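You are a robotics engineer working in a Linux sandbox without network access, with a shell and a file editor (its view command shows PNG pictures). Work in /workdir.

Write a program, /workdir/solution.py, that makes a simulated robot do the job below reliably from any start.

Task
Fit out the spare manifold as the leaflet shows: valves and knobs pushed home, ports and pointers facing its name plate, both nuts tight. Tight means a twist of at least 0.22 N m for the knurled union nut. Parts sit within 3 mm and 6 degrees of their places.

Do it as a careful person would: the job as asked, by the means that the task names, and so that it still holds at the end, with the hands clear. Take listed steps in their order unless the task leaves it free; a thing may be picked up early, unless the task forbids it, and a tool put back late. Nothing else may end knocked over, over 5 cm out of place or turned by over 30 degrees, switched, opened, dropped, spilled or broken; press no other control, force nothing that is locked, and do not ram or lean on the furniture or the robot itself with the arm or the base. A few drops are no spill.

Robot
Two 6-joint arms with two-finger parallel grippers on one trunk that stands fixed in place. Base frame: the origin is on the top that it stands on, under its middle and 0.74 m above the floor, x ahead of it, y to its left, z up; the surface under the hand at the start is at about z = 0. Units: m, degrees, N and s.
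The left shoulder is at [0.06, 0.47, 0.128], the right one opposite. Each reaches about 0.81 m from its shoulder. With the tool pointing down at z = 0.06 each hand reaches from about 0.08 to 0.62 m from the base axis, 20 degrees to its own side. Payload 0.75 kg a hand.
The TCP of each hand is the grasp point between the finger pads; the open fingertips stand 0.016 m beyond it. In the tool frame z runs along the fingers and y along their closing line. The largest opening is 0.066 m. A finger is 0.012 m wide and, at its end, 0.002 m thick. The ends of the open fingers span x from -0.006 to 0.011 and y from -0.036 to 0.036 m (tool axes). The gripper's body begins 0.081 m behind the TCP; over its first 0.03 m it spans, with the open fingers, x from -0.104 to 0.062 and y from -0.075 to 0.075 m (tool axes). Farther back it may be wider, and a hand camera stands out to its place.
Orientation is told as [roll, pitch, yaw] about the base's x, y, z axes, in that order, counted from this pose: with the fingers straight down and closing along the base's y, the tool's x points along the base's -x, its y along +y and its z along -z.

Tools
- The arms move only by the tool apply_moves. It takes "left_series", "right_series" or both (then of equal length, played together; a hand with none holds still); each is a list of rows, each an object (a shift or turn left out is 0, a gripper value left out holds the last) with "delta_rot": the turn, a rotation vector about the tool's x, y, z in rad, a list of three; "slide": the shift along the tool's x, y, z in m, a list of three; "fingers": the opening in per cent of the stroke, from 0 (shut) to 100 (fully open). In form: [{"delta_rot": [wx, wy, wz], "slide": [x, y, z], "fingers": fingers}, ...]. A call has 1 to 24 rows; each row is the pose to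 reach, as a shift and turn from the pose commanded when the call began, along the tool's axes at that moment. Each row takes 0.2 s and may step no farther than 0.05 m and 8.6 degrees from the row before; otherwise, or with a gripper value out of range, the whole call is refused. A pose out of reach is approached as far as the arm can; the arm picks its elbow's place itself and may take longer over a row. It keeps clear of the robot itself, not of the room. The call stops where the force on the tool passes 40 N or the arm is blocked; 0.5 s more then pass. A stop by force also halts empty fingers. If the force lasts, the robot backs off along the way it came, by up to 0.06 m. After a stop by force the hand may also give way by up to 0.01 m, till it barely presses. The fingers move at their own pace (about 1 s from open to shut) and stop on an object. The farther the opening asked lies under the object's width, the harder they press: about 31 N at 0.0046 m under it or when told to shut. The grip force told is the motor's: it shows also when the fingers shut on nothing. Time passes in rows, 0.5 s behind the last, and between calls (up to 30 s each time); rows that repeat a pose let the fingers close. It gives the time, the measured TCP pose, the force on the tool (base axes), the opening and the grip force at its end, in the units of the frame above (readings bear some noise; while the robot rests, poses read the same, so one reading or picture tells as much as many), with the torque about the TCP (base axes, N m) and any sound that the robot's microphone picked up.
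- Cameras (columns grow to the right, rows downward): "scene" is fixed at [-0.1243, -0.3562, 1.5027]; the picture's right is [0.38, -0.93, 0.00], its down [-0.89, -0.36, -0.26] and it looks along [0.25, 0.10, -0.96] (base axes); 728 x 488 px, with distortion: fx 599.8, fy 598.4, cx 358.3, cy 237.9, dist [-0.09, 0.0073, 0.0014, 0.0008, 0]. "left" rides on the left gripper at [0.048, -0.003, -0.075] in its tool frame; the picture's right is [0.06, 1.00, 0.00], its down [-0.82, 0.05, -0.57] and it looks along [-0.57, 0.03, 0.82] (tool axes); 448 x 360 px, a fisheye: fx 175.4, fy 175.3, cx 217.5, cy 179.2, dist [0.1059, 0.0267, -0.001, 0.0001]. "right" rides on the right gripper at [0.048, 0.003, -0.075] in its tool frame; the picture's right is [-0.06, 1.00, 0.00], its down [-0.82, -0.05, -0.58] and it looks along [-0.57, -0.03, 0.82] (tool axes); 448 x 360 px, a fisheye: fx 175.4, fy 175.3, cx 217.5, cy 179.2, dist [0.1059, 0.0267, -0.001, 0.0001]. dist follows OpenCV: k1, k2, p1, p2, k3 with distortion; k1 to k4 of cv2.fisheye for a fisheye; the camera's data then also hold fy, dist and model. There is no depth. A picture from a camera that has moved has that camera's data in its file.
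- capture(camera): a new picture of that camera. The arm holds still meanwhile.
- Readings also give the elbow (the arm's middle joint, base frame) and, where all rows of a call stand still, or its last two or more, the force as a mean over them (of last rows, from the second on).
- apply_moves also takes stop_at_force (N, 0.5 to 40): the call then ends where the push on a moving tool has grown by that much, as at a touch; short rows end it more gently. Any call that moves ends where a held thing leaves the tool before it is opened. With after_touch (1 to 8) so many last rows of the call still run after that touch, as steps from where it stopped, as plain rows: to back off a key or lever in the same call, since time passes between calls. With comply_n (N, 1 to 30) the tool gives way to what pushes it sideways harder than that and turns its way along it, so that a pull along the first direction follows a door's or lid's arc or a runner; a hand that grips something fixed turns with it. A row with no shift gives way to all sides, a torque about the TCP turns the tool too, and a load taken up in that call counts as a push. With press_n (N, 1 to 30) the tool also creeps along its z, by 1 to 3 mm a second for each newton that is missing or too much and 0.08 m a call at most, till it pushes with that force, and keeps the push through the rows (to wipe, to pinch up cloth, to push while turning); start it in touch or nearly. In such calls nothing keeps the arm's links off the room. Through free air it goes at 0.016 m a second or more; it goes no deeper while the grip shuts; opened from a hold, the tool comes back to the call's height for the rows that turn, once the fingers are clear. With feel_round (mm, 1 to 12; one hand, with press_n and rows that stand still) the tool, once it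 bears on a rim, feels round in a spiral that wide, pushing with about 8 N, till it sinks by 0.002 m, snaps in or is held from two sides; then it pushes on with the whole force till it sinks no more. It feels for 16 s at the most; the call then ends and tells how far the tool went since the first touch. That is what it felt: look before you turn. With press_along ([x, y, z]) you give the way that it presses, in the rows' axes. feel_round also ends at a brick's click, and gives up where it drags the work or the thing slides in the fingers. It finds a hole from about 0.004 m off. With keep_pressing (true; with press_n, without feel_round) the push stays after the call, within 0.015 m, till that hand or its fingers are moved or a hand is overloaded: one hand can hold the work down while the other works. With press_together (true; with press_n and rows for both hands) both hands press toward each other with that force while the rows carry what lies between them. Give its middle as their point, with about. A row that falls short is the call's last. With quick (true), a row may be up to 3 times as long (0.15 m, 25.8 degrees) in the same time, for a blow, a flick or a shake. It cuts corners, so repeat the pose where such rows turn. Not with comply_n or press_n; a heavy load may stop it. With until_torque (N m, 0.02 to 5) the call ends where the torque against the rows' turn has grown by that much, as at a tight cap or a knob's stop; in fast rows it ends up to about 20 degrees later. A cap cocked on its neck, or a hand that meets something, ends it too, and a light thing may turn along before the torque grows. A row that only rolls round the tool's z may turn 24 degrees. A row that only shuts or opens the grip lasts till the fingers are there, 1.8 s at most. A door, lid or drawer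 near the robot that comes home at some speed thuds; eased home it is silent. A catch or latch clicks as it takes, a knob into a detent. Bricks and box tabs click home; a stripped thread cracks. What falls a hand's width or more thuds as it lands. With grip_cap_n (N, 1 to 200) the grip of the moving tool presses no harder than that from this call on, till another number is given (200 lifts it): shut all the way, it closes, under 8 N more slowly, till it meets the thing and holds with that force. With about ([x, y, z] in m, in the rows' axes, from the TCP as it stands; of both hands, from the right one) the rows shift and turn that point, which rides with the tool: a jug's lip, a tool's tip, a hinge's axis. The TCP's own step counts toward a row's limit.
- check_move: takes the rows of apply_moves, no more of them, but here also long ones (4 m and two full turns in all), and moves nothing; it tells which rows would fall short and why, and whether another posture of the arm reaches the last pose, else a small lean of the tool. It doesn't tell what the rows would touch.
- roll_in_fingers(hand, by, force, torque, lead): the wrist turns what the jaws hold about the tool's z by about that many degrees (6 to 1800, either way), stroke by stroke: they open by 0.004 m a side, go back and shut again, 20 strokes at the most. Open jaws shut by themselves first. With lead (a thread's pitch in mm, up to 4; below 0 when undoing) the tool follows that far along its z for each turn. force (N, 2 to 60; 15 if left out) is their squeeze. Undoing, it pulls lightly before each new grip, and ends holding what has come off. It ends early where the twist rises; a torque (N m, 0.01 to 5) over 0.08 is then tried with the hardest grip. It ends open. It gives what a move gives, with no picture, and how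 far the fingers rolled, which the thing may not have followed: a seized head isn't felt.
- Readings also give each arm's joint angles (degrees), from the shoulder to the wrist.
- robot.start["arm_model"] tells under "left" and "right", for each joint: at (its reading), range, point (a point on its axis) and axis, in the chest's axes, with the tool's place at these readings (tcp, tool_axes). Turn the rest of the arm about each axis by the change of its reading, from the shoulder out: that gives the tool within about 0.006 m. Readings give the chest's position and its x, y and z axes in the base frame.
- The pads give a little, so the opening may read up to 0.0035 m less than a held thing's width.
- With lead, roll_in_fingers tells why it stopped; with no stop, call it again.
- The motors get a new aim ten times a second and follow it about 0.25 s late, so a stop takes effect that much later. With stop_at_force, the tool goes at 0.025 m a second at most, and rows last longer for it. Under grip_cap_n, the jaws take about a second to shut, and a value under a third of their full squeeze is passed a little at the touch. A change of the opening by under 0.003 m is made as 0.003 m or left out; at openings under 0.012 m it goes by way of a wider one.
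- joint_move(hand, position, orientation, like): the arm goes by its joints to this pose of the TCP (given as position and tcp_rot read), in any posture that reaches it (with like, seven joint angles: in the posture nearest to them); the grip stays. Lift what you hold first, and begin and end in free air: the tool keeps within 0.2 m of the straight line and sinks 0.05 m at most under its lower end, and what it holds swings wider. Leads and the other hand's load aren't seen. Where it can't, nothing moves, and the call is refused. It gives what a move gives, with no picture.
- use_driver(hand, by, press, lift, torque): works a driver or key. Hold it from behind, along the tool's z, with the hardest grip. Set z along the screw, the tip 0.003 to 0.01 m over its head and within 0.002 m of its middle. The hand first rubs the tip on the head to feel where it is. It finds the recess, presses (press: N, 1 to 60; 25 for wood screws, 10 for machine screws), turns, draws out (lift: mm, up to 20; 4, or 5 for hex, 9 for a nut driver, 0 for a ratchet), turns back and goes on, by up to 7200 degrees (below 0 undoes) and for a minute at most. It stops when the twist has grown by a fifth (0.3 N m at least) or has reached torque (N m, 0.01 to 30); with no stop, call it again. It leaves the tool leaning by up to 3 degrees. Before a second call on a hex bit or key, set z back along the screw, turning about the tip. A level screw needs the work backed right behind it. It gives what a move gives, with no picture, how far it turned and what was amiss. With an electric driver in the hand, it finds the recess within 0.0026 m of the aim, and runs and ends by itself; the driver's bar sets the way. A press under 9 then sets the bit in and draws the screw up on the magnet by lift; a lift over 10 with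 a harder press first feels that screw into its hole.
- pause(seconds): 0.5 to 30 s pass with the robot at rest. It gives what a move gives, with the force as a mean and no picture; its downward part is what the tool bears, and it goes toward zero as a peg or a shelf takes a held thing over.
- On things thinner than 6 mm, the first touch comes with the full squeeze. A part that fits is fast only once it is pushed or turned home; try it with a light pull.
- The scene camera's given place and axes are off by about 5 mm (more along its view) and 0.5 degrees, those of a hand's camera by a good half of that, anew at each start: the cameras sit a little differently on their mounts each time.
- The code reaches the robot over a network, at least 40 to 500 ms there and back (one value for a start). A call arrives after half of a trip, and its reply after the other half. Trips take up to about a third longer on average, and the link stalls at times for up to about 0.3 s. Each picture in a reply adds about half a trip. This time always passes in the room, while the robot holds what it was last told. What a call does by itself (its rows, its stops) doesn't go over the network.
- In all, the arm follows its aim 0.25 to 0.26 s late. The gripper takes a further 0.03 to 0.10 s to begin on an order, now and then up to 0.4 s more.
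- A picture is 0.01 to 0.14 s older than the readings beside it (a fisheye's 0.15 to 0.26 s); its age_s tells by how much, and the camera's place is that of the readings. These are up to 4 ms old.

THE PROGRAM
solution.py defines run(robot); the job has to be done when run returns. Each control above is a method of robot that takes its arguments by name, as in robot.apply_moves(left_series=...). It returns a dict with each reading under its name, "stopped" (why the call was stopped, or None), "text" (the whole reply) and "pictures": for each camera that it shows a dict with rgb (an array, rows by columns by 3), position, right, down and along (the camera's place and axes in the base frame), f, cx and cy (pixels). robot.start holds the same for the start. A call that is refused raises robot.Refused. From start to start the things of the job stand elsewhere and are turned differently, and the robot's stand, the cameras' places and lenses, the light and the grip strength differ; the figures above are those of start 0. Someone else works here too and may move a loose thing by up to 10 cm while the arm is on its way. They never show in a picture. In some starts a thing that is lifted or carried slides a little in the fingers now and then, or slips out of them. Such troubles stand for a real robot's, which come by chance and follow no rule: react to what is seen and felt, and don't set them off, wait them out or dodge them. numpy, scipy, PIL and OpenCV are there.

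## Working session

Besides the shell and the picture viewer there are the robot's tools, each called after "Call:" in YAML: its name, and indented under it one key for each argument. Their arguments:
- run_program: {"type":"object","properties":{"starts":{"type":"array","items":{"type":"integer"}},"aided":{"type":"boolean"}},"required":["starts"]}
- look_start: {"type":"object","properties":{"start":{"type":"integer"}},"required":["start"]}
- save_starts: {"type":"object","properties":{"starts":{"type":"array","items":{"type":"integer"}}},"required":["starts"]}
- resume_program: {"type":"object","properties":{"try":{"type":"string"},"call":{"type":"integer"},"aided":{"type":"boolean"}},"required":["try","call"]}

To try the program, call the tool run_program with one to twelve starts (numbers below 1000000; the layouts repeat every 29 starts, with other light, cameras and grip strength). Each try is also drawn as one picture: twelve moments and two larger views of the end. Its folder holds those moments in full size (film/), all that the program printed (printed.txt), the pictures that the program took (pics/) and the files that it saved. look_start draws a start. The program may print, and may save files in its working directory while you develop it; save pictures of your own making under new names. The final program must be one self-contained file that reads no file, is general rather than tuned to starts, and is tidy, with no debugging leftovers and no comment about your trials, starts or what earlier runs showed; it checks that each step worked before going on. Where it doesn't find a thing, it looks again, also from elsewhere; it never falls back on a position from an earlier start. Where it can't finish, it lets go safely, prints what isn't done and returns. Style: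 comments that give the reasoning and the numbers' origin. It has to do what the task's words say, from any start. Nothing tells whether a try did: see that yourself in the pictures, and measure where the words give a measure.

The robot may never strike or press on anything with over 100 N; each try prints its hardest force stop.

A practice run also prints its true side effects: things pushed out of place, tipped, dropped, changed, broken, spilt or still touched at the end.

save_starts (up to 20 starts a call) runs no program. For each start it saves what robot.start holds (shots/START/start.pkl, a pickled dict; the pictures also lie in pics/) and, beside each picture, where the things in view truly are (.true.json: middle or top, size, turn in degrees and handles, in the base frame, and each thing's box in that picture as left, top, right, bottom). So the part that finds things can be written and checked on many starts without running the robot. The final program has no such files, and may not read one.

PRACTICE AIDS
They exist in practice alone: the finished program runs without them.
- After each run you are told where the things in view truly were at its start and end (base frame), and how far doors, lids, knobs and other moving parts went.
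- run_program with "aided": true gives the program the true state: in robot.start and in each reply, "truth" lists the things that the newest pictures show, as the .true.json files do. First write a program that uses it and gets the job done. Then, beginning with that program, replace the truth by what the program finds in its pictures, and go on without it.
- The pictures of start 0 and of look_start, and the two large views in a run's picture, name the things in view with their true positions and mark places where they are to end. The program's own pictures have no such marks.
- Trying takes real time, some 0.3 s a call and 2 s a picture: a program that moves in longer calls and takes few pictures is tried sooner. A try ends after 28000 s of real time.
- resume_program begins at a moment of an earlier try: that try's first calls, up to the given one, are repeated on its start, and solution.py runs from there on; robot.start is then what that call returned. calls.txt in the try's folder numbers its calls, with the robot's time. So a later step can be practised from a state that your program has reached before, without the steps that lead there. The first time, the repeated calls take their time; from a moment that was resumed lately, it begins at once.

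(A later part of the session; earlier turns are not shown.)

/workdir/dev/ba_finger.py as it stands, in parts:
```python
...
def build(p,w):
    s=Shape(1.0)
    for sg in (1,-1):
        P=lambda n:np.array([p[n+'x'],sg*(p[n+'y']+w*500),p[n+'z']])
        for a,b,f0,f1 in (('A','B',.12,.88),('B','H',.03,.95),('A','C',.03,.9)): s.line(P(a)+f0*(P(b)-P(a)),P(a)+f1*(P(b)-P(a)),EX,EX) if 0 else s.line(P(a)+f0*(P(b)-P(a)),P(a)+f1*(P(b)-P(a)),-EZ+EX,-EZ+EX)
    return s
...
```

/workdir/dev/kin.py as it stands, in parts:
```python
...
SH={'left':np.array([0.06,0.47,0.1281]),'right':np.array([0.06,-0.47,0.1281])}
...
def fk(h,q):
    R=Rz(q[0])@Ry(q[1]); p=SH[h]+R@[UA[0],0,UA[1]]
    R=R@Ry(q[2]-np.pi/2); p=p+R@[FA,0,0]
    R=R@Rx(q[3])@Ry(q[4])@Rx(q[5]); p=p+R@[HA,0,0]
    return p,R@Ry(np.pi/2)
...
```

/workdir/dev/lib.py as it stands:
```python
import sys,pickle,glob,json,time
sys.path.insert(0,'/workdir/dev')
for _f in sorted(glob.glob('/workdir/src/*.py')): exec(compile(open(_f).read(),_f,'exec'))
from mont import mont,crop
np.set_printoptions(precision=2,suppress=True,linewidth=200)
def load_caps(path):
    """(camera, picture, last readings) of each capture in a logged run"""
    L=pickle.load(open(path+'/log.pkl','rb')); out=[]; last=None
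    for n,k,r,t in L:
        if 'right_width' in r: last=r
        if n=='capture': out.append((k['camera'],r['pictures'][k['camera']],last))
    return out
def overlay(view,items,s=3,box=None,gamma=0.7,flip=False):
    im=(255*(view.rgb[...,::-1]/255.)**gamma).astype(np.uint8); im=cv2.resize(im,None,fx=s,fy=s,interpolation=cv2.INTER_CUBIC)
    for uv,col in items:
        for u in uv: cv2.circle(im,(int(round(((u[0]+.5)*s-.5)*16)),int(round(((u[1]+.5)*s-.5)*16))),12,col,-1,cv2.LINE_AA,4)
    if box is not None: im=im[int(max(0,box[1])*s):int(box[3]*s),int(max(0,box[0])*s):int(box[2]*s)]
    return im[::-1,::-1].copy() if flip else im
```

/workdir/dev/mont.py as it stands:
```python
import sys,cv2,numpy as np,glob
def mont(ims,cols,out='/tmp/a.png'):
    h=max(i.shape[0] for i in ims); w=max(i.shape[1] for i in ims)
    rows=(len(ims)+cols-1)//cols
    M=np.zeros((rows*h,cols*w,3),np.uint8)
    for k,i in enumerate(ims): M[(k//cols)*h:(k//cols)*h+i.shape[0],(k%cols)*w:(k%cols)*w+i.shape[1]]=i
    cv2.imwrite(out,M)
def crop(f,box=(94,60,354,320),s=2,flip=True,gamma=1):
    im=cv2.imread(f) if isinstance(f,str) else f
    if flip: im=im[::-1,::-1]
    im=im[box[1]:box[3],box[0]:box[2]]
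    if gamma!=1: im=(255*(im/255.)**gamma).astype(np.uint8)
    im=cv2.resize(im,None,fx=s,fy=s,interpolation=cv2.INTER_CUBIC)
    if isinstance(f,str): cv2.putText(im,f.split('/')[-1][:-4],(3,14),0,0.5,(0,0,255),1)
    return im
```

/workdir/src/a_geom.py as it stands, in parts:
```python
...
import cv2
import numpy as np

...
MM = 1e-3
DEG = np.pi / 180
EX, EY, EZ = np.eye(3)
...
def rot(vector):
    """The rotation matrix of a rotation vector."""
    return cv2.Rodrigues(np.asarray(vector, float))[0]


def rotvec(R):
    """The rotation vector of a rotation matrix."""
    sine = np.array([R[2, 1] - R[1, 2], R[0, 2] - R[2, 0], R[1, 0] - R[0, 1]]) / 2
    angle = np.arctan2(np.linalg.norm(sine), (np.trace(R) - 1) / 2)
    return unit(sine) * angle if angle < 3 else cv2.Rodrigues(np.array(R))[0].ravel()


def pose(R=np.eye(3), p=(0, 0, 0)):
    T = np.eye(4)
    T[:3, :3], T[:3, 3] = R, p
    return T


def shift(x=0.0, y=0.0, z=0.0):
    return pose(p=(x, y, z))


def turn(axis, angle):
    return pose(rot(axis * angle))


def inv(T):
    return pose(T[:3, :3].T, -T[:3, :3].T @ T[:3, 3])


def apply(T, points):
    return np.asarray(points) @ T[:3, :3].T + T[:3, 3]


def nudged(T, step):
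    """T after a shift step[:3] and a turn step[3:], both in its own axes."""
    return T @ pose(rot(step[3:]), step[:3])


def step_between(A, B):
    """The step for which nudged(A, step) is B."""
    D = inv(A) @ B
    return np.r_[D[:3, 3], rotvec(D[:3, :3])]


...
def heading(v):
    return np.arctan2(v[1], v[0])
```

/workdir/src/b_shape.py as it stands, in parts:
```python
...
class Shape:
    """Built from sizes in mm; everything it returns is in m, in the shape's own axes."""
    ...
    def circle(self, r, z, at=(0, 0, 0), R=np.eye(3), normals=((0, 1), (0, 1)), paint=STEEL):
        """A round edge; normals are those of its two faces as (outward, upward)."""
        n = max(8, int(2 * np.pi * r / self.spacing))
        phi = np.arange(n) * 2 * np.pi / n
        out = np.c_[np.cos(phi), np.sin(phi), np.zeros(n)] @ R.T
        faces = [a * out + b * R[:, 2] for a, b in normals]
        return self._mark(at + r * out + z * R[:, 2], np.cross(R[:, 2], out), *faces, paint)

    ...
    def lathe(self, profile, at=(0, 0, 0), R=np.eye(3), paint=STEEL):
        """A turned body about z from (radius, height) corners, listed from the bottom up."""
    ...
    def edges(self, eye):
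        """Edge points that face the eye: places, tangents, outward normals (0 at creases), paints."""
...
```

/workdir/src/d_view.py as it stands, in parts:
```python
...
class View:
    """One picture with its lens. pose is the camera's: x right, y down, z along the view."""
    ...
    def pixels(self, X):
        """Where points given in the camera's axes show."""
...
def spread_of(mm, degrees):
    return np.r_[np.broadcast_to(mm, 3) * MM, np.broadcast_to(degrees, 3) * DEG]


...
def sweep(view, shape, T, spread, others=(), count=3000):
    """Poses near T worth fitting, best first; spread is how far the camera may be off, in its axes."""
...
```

```bash
cd /workdir; cat > src/c_parts.py <<'E'
# ---------------------------------------------------------------------------------------------
# The things of the job, in mm, as measured in close pictures. The bench frame has its origin
# under the middle of the manifold, y along it to the left, and the name plate towards -x.
# ---------------------------------------------------------------------------------------------

PORT_Y, PORT_TOP = 162.1, 89.6
SPIGOT_YS, COLLAR_TOP, SPIGOT_TOP = (96, 32, -32, -96), 65.2, 87.8
VALVE_LENGTH, STEM_LENGTH = 78, 20.8


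def make_manifold():
    s = Shape(1.5).box((-44.3, -195.3, 0), (44.3, 195.3, 4.7), DARK)
    s.lathe([(19.8, -187.5), (23.9, -182.4), (23.9, 182.4), (19.8, 187.5)], (0, 0, 37.5), rot(-EX * np.pi / 2))
    for side in (1, -1):
        s.box((-28, side * 129.2 - 8.2, 4.7), (28, side * 129.2 + 8.2, 35), DARK)
        at = (0, side * PORT_Y, 0)
        s.lathe([(13.7, 50), (13.7, 74.1), (14, 74.1), (14, PORT_TOP)], at).circle(9.2, PORT_TOP, at)
        s.circle(2.7, 4.7, (34, side * 183.2, 0)).circle(2.7, 4.7, (-34, side * 183.2, 0))     # screws
    for y in SPIGOT_YS:
        s.lathe([(10.55, 50), (10.55, COLLAR_TOP), (6.27, COLLAR_TOP), (6.27, 85), (4.2, SPIGOT_TOP)], (0, y, 0))
    name_plate = [(-41.3, 65.1, 5.1), (-41.3, -65.1, 5.1), (-28.7, -65.1, 5.1), (-28.7, 65.1, 5.1)]
    for a, b in zip(name_plate, np.roll(name_plate, 1, 0)):
        s.line(a, b)
    return s


def make_parts():
    ring = Shape(0.7).lathe([(7, -6), (7.6, -5.4), (7.6, 5.4), (7, 6)]).circle(5.7, 6).circle(5.7, -6, normals=((0, -1),) * 2)
    ring.lathe([(9, -2.5), (11.6, -2), (13, -0.6), (13, 0.6), (11.6, 2), (9, 2.5)], paint=RED)
    plug = Shape(0.7).lathe([(13.5, 0), (13.5, 5.9), (6.95, 5.9), (6.95, 39), (6, 40)], paint=RED)
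    barbs = [(6.8, 15), (6.2, 22), (6.8, 22), (6.2, 29), (6.8, 29), (5.9, 40)]
    nipple = Shape(0.7).lathe([(13.5, 0), (13.5, 5.8), (6.8, 5.8), *barbs])
    nut = Shape(0.7).lathe([(20, 0), (20, 23), (18, 25)], paint=BLUE).circle(8.5, 25, paint=BLUE)
    valve = Shape(1).lathe([(15, 0), (15, VALVE_LENGTH)], paint=DARK)
    valve.lathe([(14, 0), (14, 51.9)], (0, 0, 38), rot(EY * 63.1 * DEG), DARK)      # the side port, towards +x
    knob = Shape(0.7).lathe([(3.8, -STEM_LENGTH), (4.75, -19.8), (4.75, 0), (14.4, 0), (14.4, 12.6), (10, 17.7)], paint=CREAM)
    knob.box((10, -2.9, 1.5), (25.5, 2.9, 16.8), RED)                               # the pointer, towards +x
    return {'ring': ring, 'plug': plug, 'nipple': nipple, 'nut': nut, 'valve': valve, 'knob': knob}


MANIFOLD, SHAPES = make_manifold(), make_parts()
E
cat > src/e_arm.py <<'E'
# ---------------------------------------------------------------------------------------------
# The arms: kinematics, calibration on the manifold, and moves that allow for the joints' friction.
# ---------------------------------------------------------------------------------------------

UPPER_ARM, FOREARM, HAND = np.array([0.05955, 0, 0.3]), 0.3, 0.1997        # from robot.start['arm_model']
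# The joints' ranges, narrowed by the 5 degrees that a reading may be off and away from the
# stretched elbow and the straight wrist, where small moves of the tool need large ones of the joints.
LOWEST, HIGHEST = np.array([-165, -95, 14, -150, 14, -168]) * DEG, np.array([165, 64, 168, 150, 120, 168]) * DEG
# Each joint stays put till its command leads it by this much; the shoulder and elbow also sag.
SLACK = np.array([0.1, 0.85, 0.42, 0.2, 0.22, 0.17]) * DEG
SAG = np.array([0, -0.6, -0.3, 0, 0, 0]) * DEG
FULL_OPENING = 0.0659
CAMERA_MOUNTS = {'left': pose(rot(np.array([-28.14, -26.45, 83.64]) * DEG), (0.04774, -0.0029, -0.075)),
                 'right': pose(rot(np.array([-26.88, -28.6, 90.19]) * DEG), (0.04774, 0.003, -0.075))}
# A finger's corners in tool axes (mm, y from its pad): the two of its tip, and up its two sharp edges.
FINGER_CORNERS = np.array([(9.06, 0.03, 16.3), (-1.1, -0.1, 16.1), (19.75, 24.26, -38), (-27.42, 7.33, -55)])
FINGER_OUTLINE = np.array([(9.3, -0.3, 16.6), (-1.3, -0.4, 16.4), (-27.4, 7, -55), (-25, 6, -80), (-20, 35, -80),
                           (20, 35, -80), (21, 27, -62), (26, 26, -58), (27, 24, -46), (19.8, 24.5, -38)])


def about(axis, angles):
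    """Rotations about x, y or z (0, 1, 2) for an array of angles."""
    R = np.zeros(np.shape(angles) + (3, 3))
    i, j = (axis + 1) % 3, (axis + 2) % 3
    R[..., axis, axis] = 1
    R[..., i, i] = R[..., j, j] = np.cos(angles)
    R[..., j, i], R[..., i, j] = np.sin(angles), -np.sin(angles)
    return R


def links(q):
    """For arrays of joint angles: the elbow, the wrist and the tool's pose, counted from the shoulder."""
    q = np.moveaxis(q, -1, 0)
    R = about(2, q[0]) @ about(1, q[1])
    elbow = R @ UPPER_ARM
    R = R @ about(1, q[2] - np.pi / 2)
    wrist = elbow + FOREARM * R[..., 0]
    R = R @ about(0, q[3]) @ about(1, q[4]) @ about(0, q[5]) @ about(1, np.pi / 2)
    T = np.zeros(R.shape[:-2] + (4, 4))
    T[..., :3, :3], T[..., :3, 3], T[..., 3, 3] = R, wrist + HAND * R[..., 2], 1
    return elbow, wrist, T


def forward(q):
    return links(q)[2]


def inverse(T):
    """The joint angles, elbow up, for arrays of tool poses; out of reach the arm is stretched."""
    x, y, z = np.moveaxis(T[..., :3, 3] - HAND * T[..., :3, 2], -1, 0)
    out, upper = np.hypot(x, y), np.linalg.norm(UPPER_ARM)
    span = np.hypot(out, z)
    rise = np.arctan2(z, out) + np.arccos(np.clip((upper ** 2 + span ** 2 - FOREARM ** 2) / (2 * upper * span), -1, 1))
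    waist, shoulder = np.arctan2(y, x), np.arctan2(UPPER_ARM[2], UPPER_ARM[0]) - rise
    dip = np.arctan2(upper * np.sin(rise) - z, out - upper * np.cos(rise))
    M = about(1, -dip) @ about(2, -waist) @ T[..., :3, :3] @ about(1, -np.pi / 2)
    return np.stack([waist, shoulder, dip - shoulder + np.pi / 2, np.arctan2(M[..., 1, 0], -M[..., 2, 0]),
                     np.arccos(np.clip(M[..., 0, 0], -1, 1)), np.arctan2(M[..., 0, 1], M[..., 0, 2])], -1)


def joint_margin(q):
    return np.minimum(q - LOWEST, HIGHEST - q).min(-1)


def upright_tool(x, y, z, yaw=0.0):
    """The tool's pose with the fingers straight down; at yaw 0 its camera is on the robot's side."""
    return pose(about(2, yaw) @ np.diag([-1.0, 1, -1]), (x, y, z))


def finger_edges(width):
    s = Shape(1.0)
    for side in (1, -1):
        a, b, c, d = (FINGER_CORNERS + [0, width / MM / 2, 0]) * [1, side, 1]
        for start, end, first, last in ((a, b, 0.12, 0.88), (b, d, 0.03, 0.95), (a, c, 0.03, 0.9)):
            s.line(start + first * (end - start), start + last * (end - start), EX - EZ, EX - EZ)
    return s


class Link:
    """The line to the robot; it keeps the newest readings."""

    def __init__(self, robot):
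        self.robot, self.readings = robot, robot.start

    def call(self, name, **arguments):
        self.readings = getattr(self.robot, name)(**arguments)
        return self.readings

    def picture(self, camera):
        return self.robot.capture(camera=camera)['pictures'][camera]


class Arm:
    """One arm. Its poses and joint angles are the true ones, in the bench frame, unless named as read."""

    def __init__(self, link, name):
        self.link, self.name, self.side = link, name, 1 if name == 'left' else -1
        self.shoulder_read = np.array([0.06, 0.47 * self.side, 0.1281])
        self.bench = np.eye(4)                   # the robot's base in the bench frame
        self.errors = np.zeros(15)               # of the joints (6), the shoulder's place (3), the camera (6)
        self.sightings = []
        self.sag = SAG.copy()
        self.aim = forward(self.read + SAG)      # the commanded pose, which the robot doesn't tell
        # The fingers show in every picture, and so tell how the camera really sits on the hand.
        view = View(link.robot.start['pictures'][name])
        view.pose = CAMERA_MOUNTS[name]
        fingers = fit([view], finger_edges(self.width), np.eye(4), spread_of(2.5, 0.2), (16, 10, 6, 4, 2, 2))[0]
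        self.mount = inv(fingers) @ CAMERA_MOUNTS[name]

    def reading(self, what):
        return np.array(self.link.readings[f'{self.name}_{what}'], float)

    @property
    def width(self):
        return float(self.reading('width'))

    @property
    def read(self):
        """The joint angles as read; the tool's pose gives them finer than their own readings do."""
        roll, pitch, yaw = self.reading('tcp_rot') * DEG
        R = about(2, yaw) @ about(1, pitch) @ about(0, roll) @ np.diag([-1.0, 1, -1])
        return inverse(pose(R, self.reading('position') - self.shoulder_read))

    @property
    def q(self):
        return self.read + self.errors[:6]

    @property
    def shoulder(self):
        return self.bench @ shift(*self.shoulder_read + self.errors[6:9])

    @property
    def tool(self):
        return self.shoulder @ forward(self.q)

    def solve(self, T):
        return inverse(inv(self.shoulder) @ T)

    # ----- seeing

    def camera_for(self, read, errors):
        tool = self.bench @ shift(*self.shoulder_read + errors[6:9]) @ forward(read + errors[:6])
        return nudged(tool @ self.mount, errors[9:])

    def look(self):
        """A picture from this hand, with the fingers masked; the arm must have come to rest."""
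        view = View(self.link.picture(self.name))
        view.read, view.mount = self.read, nudged(self.mount, self.errors[9:])
        view.pose = self.camera_for(view.read, self.errors)
        view.clear[338:] = 0                     # the palm
        for side in (1, -1):
            corners = (FINGER_OUTLINE * MM + EY * self.width / 2) * [1, side, 1]
            outline = np.linspace(corners, np.roll(corners, -1, 0), 8, axis=1).reshape(-1, 3)
            uv = np.round(view.pixels(apply(inv(view.mount), outline))).astype(np.int32)
            cv2.fillPoly(view.clear, [uv], 0)
            cv2.polylines(view.clear, [uv], True, 0, 6)
        return view

    def calibrate(self, view, seen, information):
        """Take in that this view showed the manifold at pose seen, and solve for the arm's errors anew."""
        camera = inv(seen) @ view.pose
        # A step of the manifold, in its axes, is the opposite step of the camera in the camera's.
        R, p = camera[:3, :3], camera[:3, 3]
        carry = np.block([[R, np.cross(np.eye(3), p) @ R], [np.zeros((3, 3)), R]])
        # The model of constant joint errors holds to about 0.5 mm and 0.15 degrees.
        covariance = np.linalg.inv(carry.T @ information @ carry + np.diag(spread_of(50, 20) ** -2))
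        covariance += np.diag(spread_of(0.5, 0.15) ** 2)
        self.sightings.append((view.read, camera, np.linalg.cholesky(np.linalg.inv(covariance)).T))
        del self.sightings[12:-14]               # the survey's, which lie wide apart, and the newest
        expected = np.r_[np.full(6, 2.5 * DEG), np.full(3, 10 * MM), spread_of(0.4, 0.15)]

        def misfit(errors):
            steps = [weight @ step_between(camera, self.camera_for(read, errors)) for read, camera, weight in self.sightings]
            return np.r_[np.concatenate(steps), errors / expected]

        self.errors = least_squares(misfit, self.errors, x_scale=expected, loss='soft_l1', f_scale=2, max_nfev=6).x
        view.pose = self.camera_for(view.read, self.errors)

    # ----- moving

    def send(self, aims, width=None, **options):
        """Command these poses, one a row; gives why the robot stopped, or None."""
        for first in range(0, len(aims), 24):
            steps = [step_between(self.aim, aim) for aim in aims[first:first + 24]]
            rows = [{'slide': step[:3].tolist(), 'delta_rot': step[3:].tolist()} for step in steps]
            if width is not None:
                rows[0]['fingers'] = float(np.clip(100 * width / FULL_OPENING, 0, 100))
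            stopped = self.link.call('apply_moves', **{f'{self.name}_series': rows}, **options)['stopped']
            if stopped:                          # the robot then holds the place that it has reached
                self.aim = forward(self.read)
                return stopped
            self.aim = nudged(self.aim, steps[-1])
        return None

    def follow(self, joints, width=None, rest=0, **options):
        """Go through these joint angles, each command leading its joint by just its slack."""
        start, lead, commands = self.read, np.zeros(6), [inverse(self.aim)]
        goals = np.array(joints) - self.errors[:6]
        for goal, step in zip(goals, np.diff([start, *goals], axis=0)):
            lead = np.clip(lead + step / (0.1 * DEG), -1, 1)
            command = goal + self.sag + lead * SLACK
            jump = step_between(forward(commands[-1]), forward(command))
            rows = max(np.linalg.norm(jump[:3]) / 0.045, np.linalg.norm(jump[3:]) / (8 * DEG))
            commands.extend(np.linspace(commands[-1], command, int(rows) + 2)[1:])
        stopped = self.send(forward(np.array(commands[1:] + commands[-1:] * rest)), width, **options)
        if not stopped and not options:
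            # A joint that has moved trails by its whole slack, which tells where the middle of that lies.
            lag, moved = commands[-1] - self.read, abs(self.read - start) > 0.15 * DEG
            shown = lag - lead * SLACK
            self.sag = np.where(moved & (abs(lead) == 1), 0.3 * self.sag + 0.7 * shown,
                                np.clip(self.sag, lag - SLACK, lag + SLACK))
        return stopped

    def line(self, goal, pace=0.02, width=None, rest=0, **options):
        """Take the tool straight to the goal, by at most pace a row."""
        start = self.tool
        step = step_between(start, goal)
        rows = int(max(np.linalg.norm(step[:3]) / pace, np.linalg.norm(step[3:]) / (6 * DEG))) + 1
        poses = np.array([nudged(start, step * (i + 1) / rows) for i in range(rows)])
        return self.follow(self.solve(poses), width, rest, **options)

    def swing_to(self, q, width=None, rest=0):
        """Turn all joints evenly to the angles q."""
        start = self.q
        poses = forward(np.linspace(start, q, 9))
        steps = np.array([step_between(a, b) for a, b in zip(poses, poses[1:])])
        rows = 8 * max(np.linalg.norm(steps[:, :3], axis=1).max() / 0.04, np.linalg.norm(steps[:, 3:], axis=1).max() / (7.5 * DEG))
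        return self.follow(np.linspace(start, q, int(rows) + 2)[1:], width, rest)

    def grip(self, width, **options):
        return self.send([self.aim], width, **options)
E
sed -i 's/^import numpy as np$/import numpy as np\nfrom scipy.optimize import least_squares/' src/a_geom.py
cat > dev/build.py <<'E'
"""build.py [extra files]: concatenates src/*.py (+ extras) into solution.py"""
import sys,glob
parts=[open(f).read().strip('\n') for f in sorted(glob.glob('/workdir/src/*.py'))+sys.argv[1:]]
open('/workdir/solution.py','w').write('\n\n\n'.join(parts)+'\n')
E
cat > dev/x_log.py <<'E'
import pickle, time, os
LOG = []
class Logged:
    def __init__(s, r): s.r = r; s.start = r.start; s.Refused = r.Refused; LOG.append(('start', {}, r.start, 0))
    def __getattr__(s, n):
        def f(**k):
            t = time.process_time(); r = getattr(s.r, n)(**k); LOG.append((n, k, r, t)); return r
        return f
def save_log(extra=None):
    pickle.dump(LOG, open('log.pkl', 'wb'))
    if extra is not None: pickle.dump(extra, open('extra.pkl', 'wb'))
np.set_printoptions(precision=2, suppress=True, linewidth=200)
SU = spread_of(1, 1)
E
cat > dev/x1.py <<'E'
def find_manifold(view):
    best=(None,0,None)
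    for y in np.arange(-0.26,0.04,0.04):
        for c in sweep(view,MANIFOLD,shift(0.285,y,0),spread_of((20,20,20),(.3,.3,3)),count=600)[:1]:
            f=fit([view],MANIFOLD,c,spread_of((20,20,4),(.3,.3,4)),(4,2,2),prior=shift(0.285,y,0))
            if f[1]>best[1]: best=f
    return best
def sight(arm,view,wide):
    C=sweep(view,MANIFOLD,np.eye(4),spread_of(8,3.5))[:3] if wide else [np.eye(4)]
    F=[fit([view],MANIFOLD,c,spread_of(20,6),(6,3,2)) for c in C]
    if not F: return
    T,share,info=max(F,key=lambda f:f[1]); before=step_between(view.pose,inv(T)@view.pose)/SU
    if share>0.4: arm.calibrate(view,T,info)
    return share,before
def run(robot):
    link=Link(Logged(robot)); arms=[Arm(link,h) for h in ('left','right')]; out={}
    try:
        for a in arms:
            p=[0.3,0.47*a.side,0.3]
            r=link.call('joint_move',hand=a.name,position=p,orientation=[0,0,0]); a.aim=upright_tool(*(p-a.shoulder_read))
            print(a.name,(inverse(a.aim)-a.read)/DEG,r['t'],r['stopped'])
        T,share,_=find_manifold(View(link.picture('scene'))); print('manifold',T[:3,3]*1e3,rotvec(T[:3,:3])/DEG,share)
        B=inv(shift(T[0,3],T[1,3],0)@turn(EZ,heading(T[:3,0])))
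        for a in arms: a.bench=B
        for a in arms:
            park=a.q; sg=a.side; wide=True
            for x,y,z,yaw,lean in ((.3,.14,.21,0,0),(.46,.16,.21,0,0),(.14,.16,.21,0,0),(.14,.42,.21,30,0),(.3,.40,.21,0,0),(.46,.42,.21,-30,0),(.27,.1,.17,-70,25),(.28,.1,.17,30,-20)):
                y=sg*y+(T[1,3]+0.12 if sg<0 else (T[1,3]+0.12)*.5)
                q=a.solve(B@upright_tool(x,y,z,sg*yaw*DEG)@turn(EY,lean*DEG))
                if joint_margin(q)<0: print('skip',q/DEG); continue
                a.swing_to(q,rest=1); v=a.look(); s=sight(a,v,len(a.sightings)<4); print('  ',(a.q-q)/DEG,a.sag/DEG,s)
            print(a.name,a.errors[:6]/DEG,a.errors[6:9]*1e3,a.errors[9:]/SU)
            if a.name=='right':
                rng=np.random.default_rng(0); rec=out['rec']=[]
                for G in (upright_tool(0,-.162,.13),upright_tool(0,-.032,.13,.5)@turn(EY,-55*DEG)):
                    a.swing_to(a.solve(shift(z=.05)@G))
                    for k in range(6):
                        g=shift(*rng.normal(size=2)*.002,-.003*k)@G
                        for it in range(3):
                            a.line(g,rest=1); e=(a.tool[:3,3]-g[:3,3])*1e3; s=''
                            if k<3:
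                                v=a.look(); Tm=fit([v],MANIFOLD,np.eye(4),spread_of(20,6),(4,2,2))[0]; s=((inv(Tm)@a.tool)[:3,3]-a.tool[:3,3])*1e3
                            print('     ',k,it,e,s)
            a.swing_to(park)
        out['arms']={a.name:{k:v for k,v in a.__dict__.items() if k!='link'} for a in arms}
    finally:
        save_log(out)
    print('cpu',time.process_time(),link.readings['t'])
E
python dev/build.py dev/x_log.py dev/x1.py; export OMP_NUM_THREADS=1; python - <<'E'
import sys; sys.path.insert(0,'/workdir'); sys.path.insert(0,'/workdir/dev')
from solution import *
import kin
q=np.array([.3,.2,1.2,.4,1.,-.7]); T=forward(q); p,R=kin.fk('left',q); print(abs(T[:3,:3]-R).max(),T[:3,3]+kin.SH['left']-p,inverse(T)-q)
for s in range(0,29,3):
    d=pickle.load(open(f'/workdir/shots/{s}/start.pkl','rb')); t=time.time(); T,sh,_=find_manifold(View(d['pictures']['scene'])); print(s,T[:3,3]*1e3,rotvec(T[:3,:3])/DEG,sh,time.time()-t)
E
```

```text
0.0 [0. 0. 0.] [ 0.  0. -0. -0.  0.  0.]
0 [ 285.95 -115.78    0.15] [-0.02  0.06 -0.29] 0.6992342529861095 0.6601512432098389
3 [ 290.47 -215.2    10.66] [ 0.06 -0.03 -0.02] 0.6726463051007562 0.7480237483978271
6 [272.54  -7.21   0.35] [0.07 0.24 0.26] 0.7833995818168649 0.6868195533752441
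9 [289.75 -29.02   2.77] [-0.12 -0.22 -0.27] 0.6717011915863593 0.6567685604095459
12 [ 280.96 -125.23    3.84] [0.01 0.02 0.03] 0.7931400740758124 0.7192041873931885
15 [277.41 -24.82   2.1 ] [ 0.03  0.13 -0.08] 0.6334774435684237 0.628305196762085
18 [279.81 -14.74   4.1 ] [ 0.27  0.05 -0.2 ] 0.4159369177363179 0.6516554355621338
21 [268.95 -26.58  -2.81] [-0.18  0.36 -0.46] 0.7352569240021373 0.7062695026397705
24 [276.03 -24.87  -2.95] [-0.05  0.18  0.  ] 0.5713408743061793 0.7002980709075928
27 [275.12 -22.42  -0.34] [-0.06  0.14  0.36] 0.7395926528464597 0.6701314449310303
```

Call:
run_program:
  starts: [0]

```text
start 0: the program ran to its end; ended at 101 s after 93 calls; force stops 0; side effects: none; picture: runs/006_start0/film.png
truly, at the start (base frame, m): centring ring middle [0.174, 0.233, 0.006], turned -80.0 degrees; hose nipple middle [0.201, -0.023, 0.01], turned -122.0 degrees; centring ring middle [0.275, 0.083, 0.007], turned 16.0 degrees; blanking plug middle [0.085, 0.103, 0.02], turned -26.0 degrees; manifold y valve middle [0.069, -0.17, 0.015], turned 123.0 degrees; cream stem knob middle [0.124, 0.162, 0.012], turned -118.0 degrees; manifold y valve middle [0.204, -0.577, 0.015], turned -45.0 degrees; cream stem knob middle [0.389, 0.33, 0.012], turned 123.0 degrees; manifold y valve middle [0.207, -0.201, 0.018], turned 165.0 degrees; cream stem knob middle [0.507, 0.038, 0.012], turned 167.0 degrees; manifold y valve middle [0.362, -0.586, 0.015], turned -92.0 degrees; cream stem knob middle [0.172, -0.099, 0.012], turned 115.0 degrees; knurled union nut middle [0.338, -0.183, 0.016], turned 8.0 degrees; knurled union nut middle [0.44, -0.037, 0.013], turned 34.0 degrees; fittings board middle [0.335, 0.17, 0.015],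 turned -90.0 degrees; valve board middle [0.335, -0.435, 0.011], turned -90.0 degrees
truly, at the end (base frame, m): centring ring middle [0.174, 0.233, 0.006], turned -80.0 degrees; hose nipple middle [0.201, -0.023, 0.01], turned -122.0 degrees; centring ring middle [0.275, 0.083, 0.007], turned 16.0 degrees; blanking plug middle [0.085, 0.103, 0.02], turned -26.0 degrees; manifold y valve middle [0.069, -0.17, 0.015], turned 123.0 degrees; cream stem knob middle [0.124, 0.162, 0.012], turned -118.0 degrees; manifold y valve middle [0.204, -0.577, 0.015], turned -45.0 degrees; cream stem knob middle [0.389, 0.33, 0.012], turned 123.0 degrees; manifold y valve middle [0.207, -0.201, 0.018], turned 165.0 degrees; cream stem knob middle [0.507, 0.038, 0.012], turned 167.0 degrees; manifold y valve middle [0.362, -0.586, 0.015], turned -92.0 degrees; cream stem knob middle [0.172, -0.099, 0.012], turned 115.0 degrees; knurled union nut middle [0.338, -0.183, 0.016], turned 8.0 degrees; knurled union nut middle [0.44, -0.037, 0.013], turned 34.0 degrees; black thumb nut middle [0.285, 0.494, 0.124], turned -90.0 degrees; black thumb nut middle [0.285, 0.406, 0.124], turned -90.0 degrees
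7 -0.86 -0.35  0.22 -0.06] [-0.08 -0.94 -0.49  0.04  0.15 -0.28] (np.float64(0.6811528475229637), array([ 4.25,  0.24, -0.58, -0.17, -0.26,  0.09]))
   [ 0.12 -1.15  0.13  0.19 -0.37 -0.24] [-0.18 -0.08 -0.17 -0.08  0.01 -0.15] (np.float64(0.6801990876413238), array([ 2.24,  1.66, -0.17,  0.21, -0.12, -0.3 ]))
   [-0.55  0.69  0.77 -0.24 -0.51 -0.62] [ 0.12 -0.64 -0.31  0.03  0.05  0.21] (np.float64(0.7544288579010786), array([ 0.42, -2.05, -0.82, -0.07, -0.09,  0.01]))
   [0.05 0.37 0.04 0.16 0.23 0.27] [ 0.06 -0.86 -0.36 -0.06 -0.1  -0.01] (np.float64(0.7370511586611042), array([-1.07, -0.37,  1.4 ,  0.14,  0.22,  0.13]))
   [-0.09  0.57 -0.45 -0.16 -0.03 -0.11] [ 0.11 -1.24 -0.06  0.07 -0.08  0.06] (np.float64(0.764336269891942), array([ 0.42, -0.02,  0.19, -0.08,  0.16, -0.01]))
   [ 0.09  0.27  0.28  0.17 -0.09  0.2 ] [ 0.03 -1.43 -0.21 -0.04 -0.06 -0.09] (np.float64(0.7074835228895922), array([ 0.37,  0.34,  0.14,  0.08, -0.01, -0.11]))
right [-0.99 -0.52  1.04  1.84 -1.03 -4.49] [5.01 3.77 2.25] [ 0.18  0.09  0.06 -0.05  0.11  0.03]
      0 0 [ 0.31 -0.35  0.74] [ 0.71  0.28 -0.7 ]
      0 1 [ 0.6   0.43 -0.85] [ 0.66  0.36 -1.1 ]
      0 2 [-0.11  0.33  0.82] [ 0.77  0.25 -1.13]
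      1 0 [-0.61  1.42  0.09] [ 0.43  0.11 -0.6 ]
      1 1 [ 0.46 -0.49 -0.65] [ 0.58  0.27 -0.61]
      1 2 [-0.83  0.32 -0.73] [ 0.73  0.12 -0.61]
      2 0 [-0.05 -1.45 -0.19] [ 0.92  0.47 -0.64]
      2 1 [-0.39  0.28  0.48] [ 0.59 -0.06 -1.08]
      2 2 [-0.18  0.28  0.48] [ 0.64  0.13 -1.1 ]
      3 0 [ 0.64 -0.86 -1.47] 
      3 1 [ 0.15  0.05 -0.07] 
      3 2 [-0.54  0.94  1.32] 
      4 0 [-1.29  1.17  0.59] 
      4 1 [-0.1  0.  -0.1] 
      4 2 [-0.1  -0.31  0.28] 
      5 0 [0.08 0.89 0.54] 
      5 1 [ 0.12 -1.29 -0.89] 
      5 2 [ 0.44 -0.89 -0.38] 
      0 0 [-0.79  0.25 -1.24] [2.01 1.31 1.15]
      0 1 [-0.09  0.04 -1.25] [1.79 1.09 0.6 ]
      0 2 [ 0.94 -0.06  1.38] [1.6  1.21 0.65]
      1 0 [ 0.77 -0.39  0.5 ] [1.63 1.35 0.96]
      1 1 [-0.47 -0.32 -0.15] [1.71 1.16 0.38]
      1 2 [-0.26 -0.02  0.34] [1.79 1.61 0.87]
      2 0 [-0.19  1.2   1.15] [1.68 1.21 0.48]
      2 1 [ 0.01 -0.95 -0.6 ] [1.8  1.45 0.51]
      2 2 [-0.43  0.52  0.08] [1.65 1.13 0.49]
      3 0 [-0.94  1.77  0.71] 
      3 1 [ 0.77 -0.31 -0.07] 
      3 2 [ 0.66 -0.81 -0.17] 
      4 0 [ 0.56 -0.42  0.99] 
      4 1 [-1.04  1.1  -0.94] 
      4 2 [-0.59  0.68  0.47] 
      5 0 [-0.29 -1.41 -0.18] 
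      5 1 [-0.47 -0.64 -0.97] 
      5 2 [0.13 0.42 0.23] 
cpu 3.584015801 100.6
```

```bash
cd /workdir; head -16 runs/006_start0/printed.txt | cut -c1-220; export OMP_NUM_THREADS=1; cat > /tmp/t.py <<'E'
import sys; sys.path.insert(0,'/workdir/dev')
from lib import *
L=pickle.load(open('runs/006_start0/log.pkl','rb'))
print(L[1][2]['text'][:300])
ims=[r['pictures'][k['camera']]['rgb'][::-1,::-1,::-1] for n,k,r,t in L if n=='capture' and k['camera']!='scene']
mont(ims[:6]+ims[8:14],4)
E
python /tmp/t.py
```

```text
left [ 0.42 -1.19  0.02  0.01 -0.13  0.42] 2.1 None
right [-0.35 -1.41  0.23  0.2   0.18 -0.2 ] 3.6 None
manifold [ 285.82 -115.87    0.71] [-0.02  0.08 -0.26] 0.6912232450447796
   [ 1.43  0.44  0.24 -0.46  0.23  0.17] [-0.21 -0.9  -0.38  0.    0.13 -0.21] (np.float64(0.7805031866742619), array([ 5.69,  8.48,  3.82,  0.95,  0.84, -0.99]))
   [-0.76 -0.48  0.66 -0.21  0.22 -0.72] [-0.05 -1.17 -0.23 -0.05  0.   -0.09] (np.float64(0.8772493288833031), array([ 6.03, 14.12, -1.32,  1.34, -0.95, -0.9 ]))
   [-0.24 -0.4  -0.01  0.19  0.13 -0.38] [-0.01 -0.8  -0.42 -0.18 -0.01  0.05] (np.float64(0.6477858015692638), array([ 0.87, -3.22, -0.53, -0.54, -0.1 , -0.15]))
   [-0.59 -0.93 -0.33 -0.32  0.09 -0.17] [ 0.41 -0.15 -0.19  0.05 -0.07  0.17] None
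   [ 0.54  0.99 -0.87  0.06  0.74  0.46] [-0.17 -0.49 -0.16 -0.04 -0.32 -0.39] (np.float64(0.798091841672312), array([ 0.19,  0.71, -0.31,  0.12,  0.23, -0.56]))
   [-0.07  0.38  0.34 -0.13 -0.49 -0.33] [-0.11 -0.79 -0.36 -0.04  0.03 -0.14] (np.float64(0.7151617180511375), array([-2.9 , -3.22,  2.11, -0.41, -0.17, -0.1 ]))
   [-0.06  0.14  0.47 -0.14 -0.43 -0.38] [-0.12 -0.75 -0.7   0.08  0.23  0.1 ] (np.float64(0.7499585850956102), array([-0.39,  0.18,  1.91, -0.01,  0.15,  0.09]))
   [-0.09  0.45  0.24  0.13 -0.19  0.28] [-0.02 -1.09 -0.75 -0.05  0.25 -0.06] (np.float64(0.7137320434654719), array([-0.68,  0.28,  0.86,  0.29, -0.02,  0.17]))
left [ 0.13 -0.12  0.11 -0.85  0.65 -1.15] [11.05  5.73 -0.12] [-0.01  0.16  0.06  0.02 -0.02 -0.02]
   [ 0.3   0.46 -0.18  1.05 -0.09 -2.74] [-0.1  -0.74 -0.44 -0.11 -0.05 -0.03] (np.float64(0.7577466627994207), array([-2.36,  6.7 ,  2.68,  1.22,  3.32, -1.88]))
   [-0.72 -0.83  1.18  1.06 -0.29 -1.06] [ 0.03 -0.78 -0.9  -0.1   0.18 -0.04] (np.float64(0.7897526262192477), array([20.87,  5.8 , -3.64,  0.43, -0.53, -2.38]))
   [-0.25  0.27 -0.86 -0.35  0.22 -0.06] [-0.08 -0.94 -0.49  0.04  0.15 -0.28] (np.float64(0.6811528475229637), array([ 4.25,  0.24, -0.58, -0.17, -0.26,  0.09]))
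   [ 0.12 -1.15  0.13  0.19 -0.37 -0.24] [-0.18 -0.08 -0.17 -0.08  0.01 -0.15] (np.float64(0.6801990876413238), array([ 2.24,  1.66, -0.17,  0.21, -0.12, -0.3 ]))
t: 2.1
left_position: [0.3031, 0.4682, 0.2951]
left_tcp_rot: [0.0, 1.3, 0.0]
left_contact_force: [8.7, -1.3, 7.2]
left_ft_torque: [-0.08, 0.34, 0.05]
left_width: 0.0659
left_finger_force: 0.1
left_joint angles: [0.4, -19.8, 0.0, 97.4, 0.0, 103.7, 0.3]
left_elbow: [0.015, 0.47, 0.4299]
right_position
```

View /tmp/a.png

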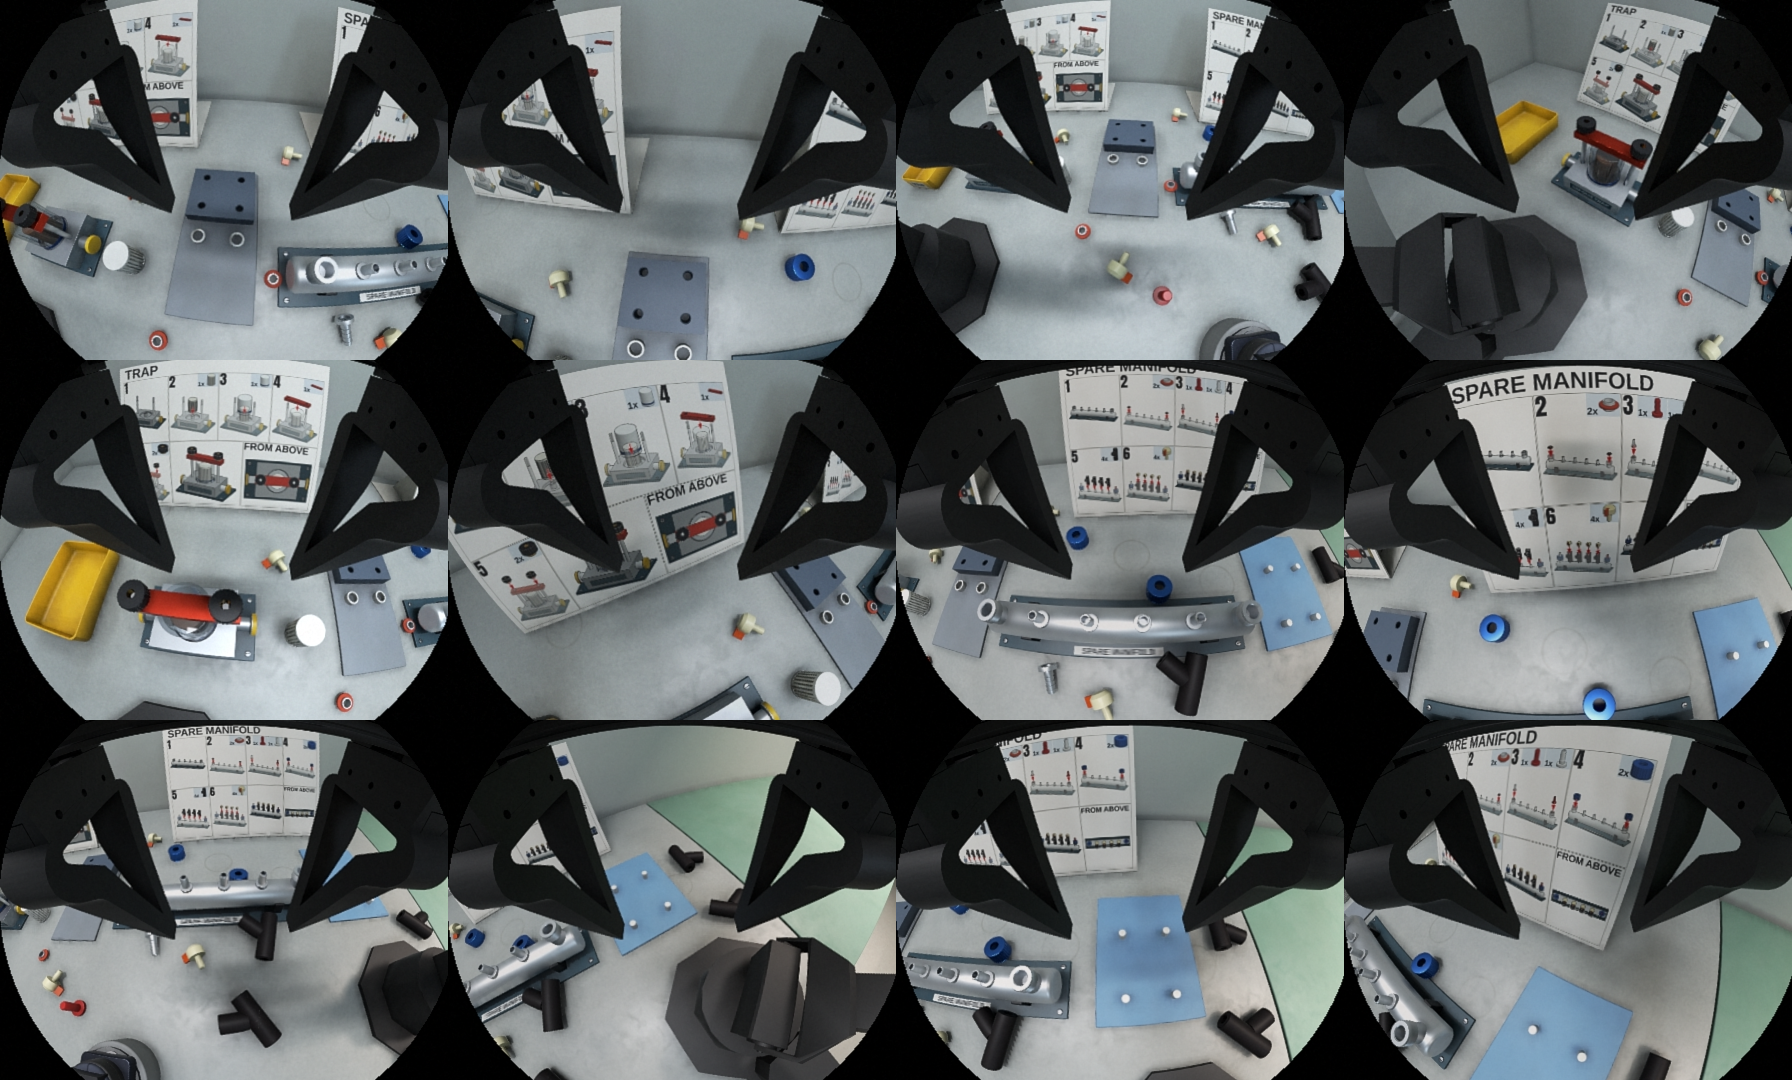

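```bash
cd /workdir
export OMP_NUM_THREADS=1; cat > /tmp/t.py <<'E'
import sys; sys.path.insert(0,'/workdir/dev')
from lib import *
# colour scatter: log chroma relative to the median
ims=[]
for s in (0,7,13,19,25,30):
    d=pickle.load(open(f'shots/{s}/start.pkl','rb')); pts=[]
    P=np.full((400,400,3),255,np.uint8)
    for c in ('left','right'):
        v=View(d['pictures'][c]); rgb=cv2.GaussianBlur(v.rgb.astype(np.float32),(0,0),.6)+6
        m=(v.clear>0)&(np.indices(v.clear.shape)[0]<150); L=np.log(rgb); 
        k=m&(rgb[...,1]>np.percentile(rgb[...,1][m],40)); w=np.median(L[k]-L[k][:,1:2],0); lum=np.median(L[k][:,1]); print(s,c,w,np.exp(lum))
        X=L[m]-w; a=X[:,0]-X[:,1]; b=X[:,2]-X[:,1]
        for u,vv,col in zip(a,b,v.rgb[m]): cv2.circle(P,(int(170+u*130),int(220-vv*130)),1,tuple(int(x) for x in col[::-1]),-1)
    for g in (-1,-.5,0,.5,1): cv2.line(P,(int(170+g*130),0),(int(170+g*130),400),(200,200,200)); cv2.line(P,(0,int(220-g*130)),(400,int(220-g*130)),(200,200,200))
    ims.append(P)
mont(ims,3)
E
python /tmp/t.py
```

```text
0 left [-0.06  0.    0.02] 162.72568
0 right [-0.03  0.    0.  ] 168.01543
7 left [-0.07  0.    0.  ] 157.11113
7 right [-0.04  0.   -0.  ] 145.59604
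13 left [-0.09  0.    0.07] 186.38123
13 right [-0.13  0.    0.06] 148.34898
19 left [-0.07  0.   -0.02] 170.18896
19 right [-0.08  0.   -0.01] 214.42868
25 left [-0.01  0.   -0.05] 181.92719
25 right [ 0.01  0.   -0.08] 192.71132
30 left [ 0.    0.   -0.04] 135.71846
30 right [-0.    0.   -0.05] 148.84853
```

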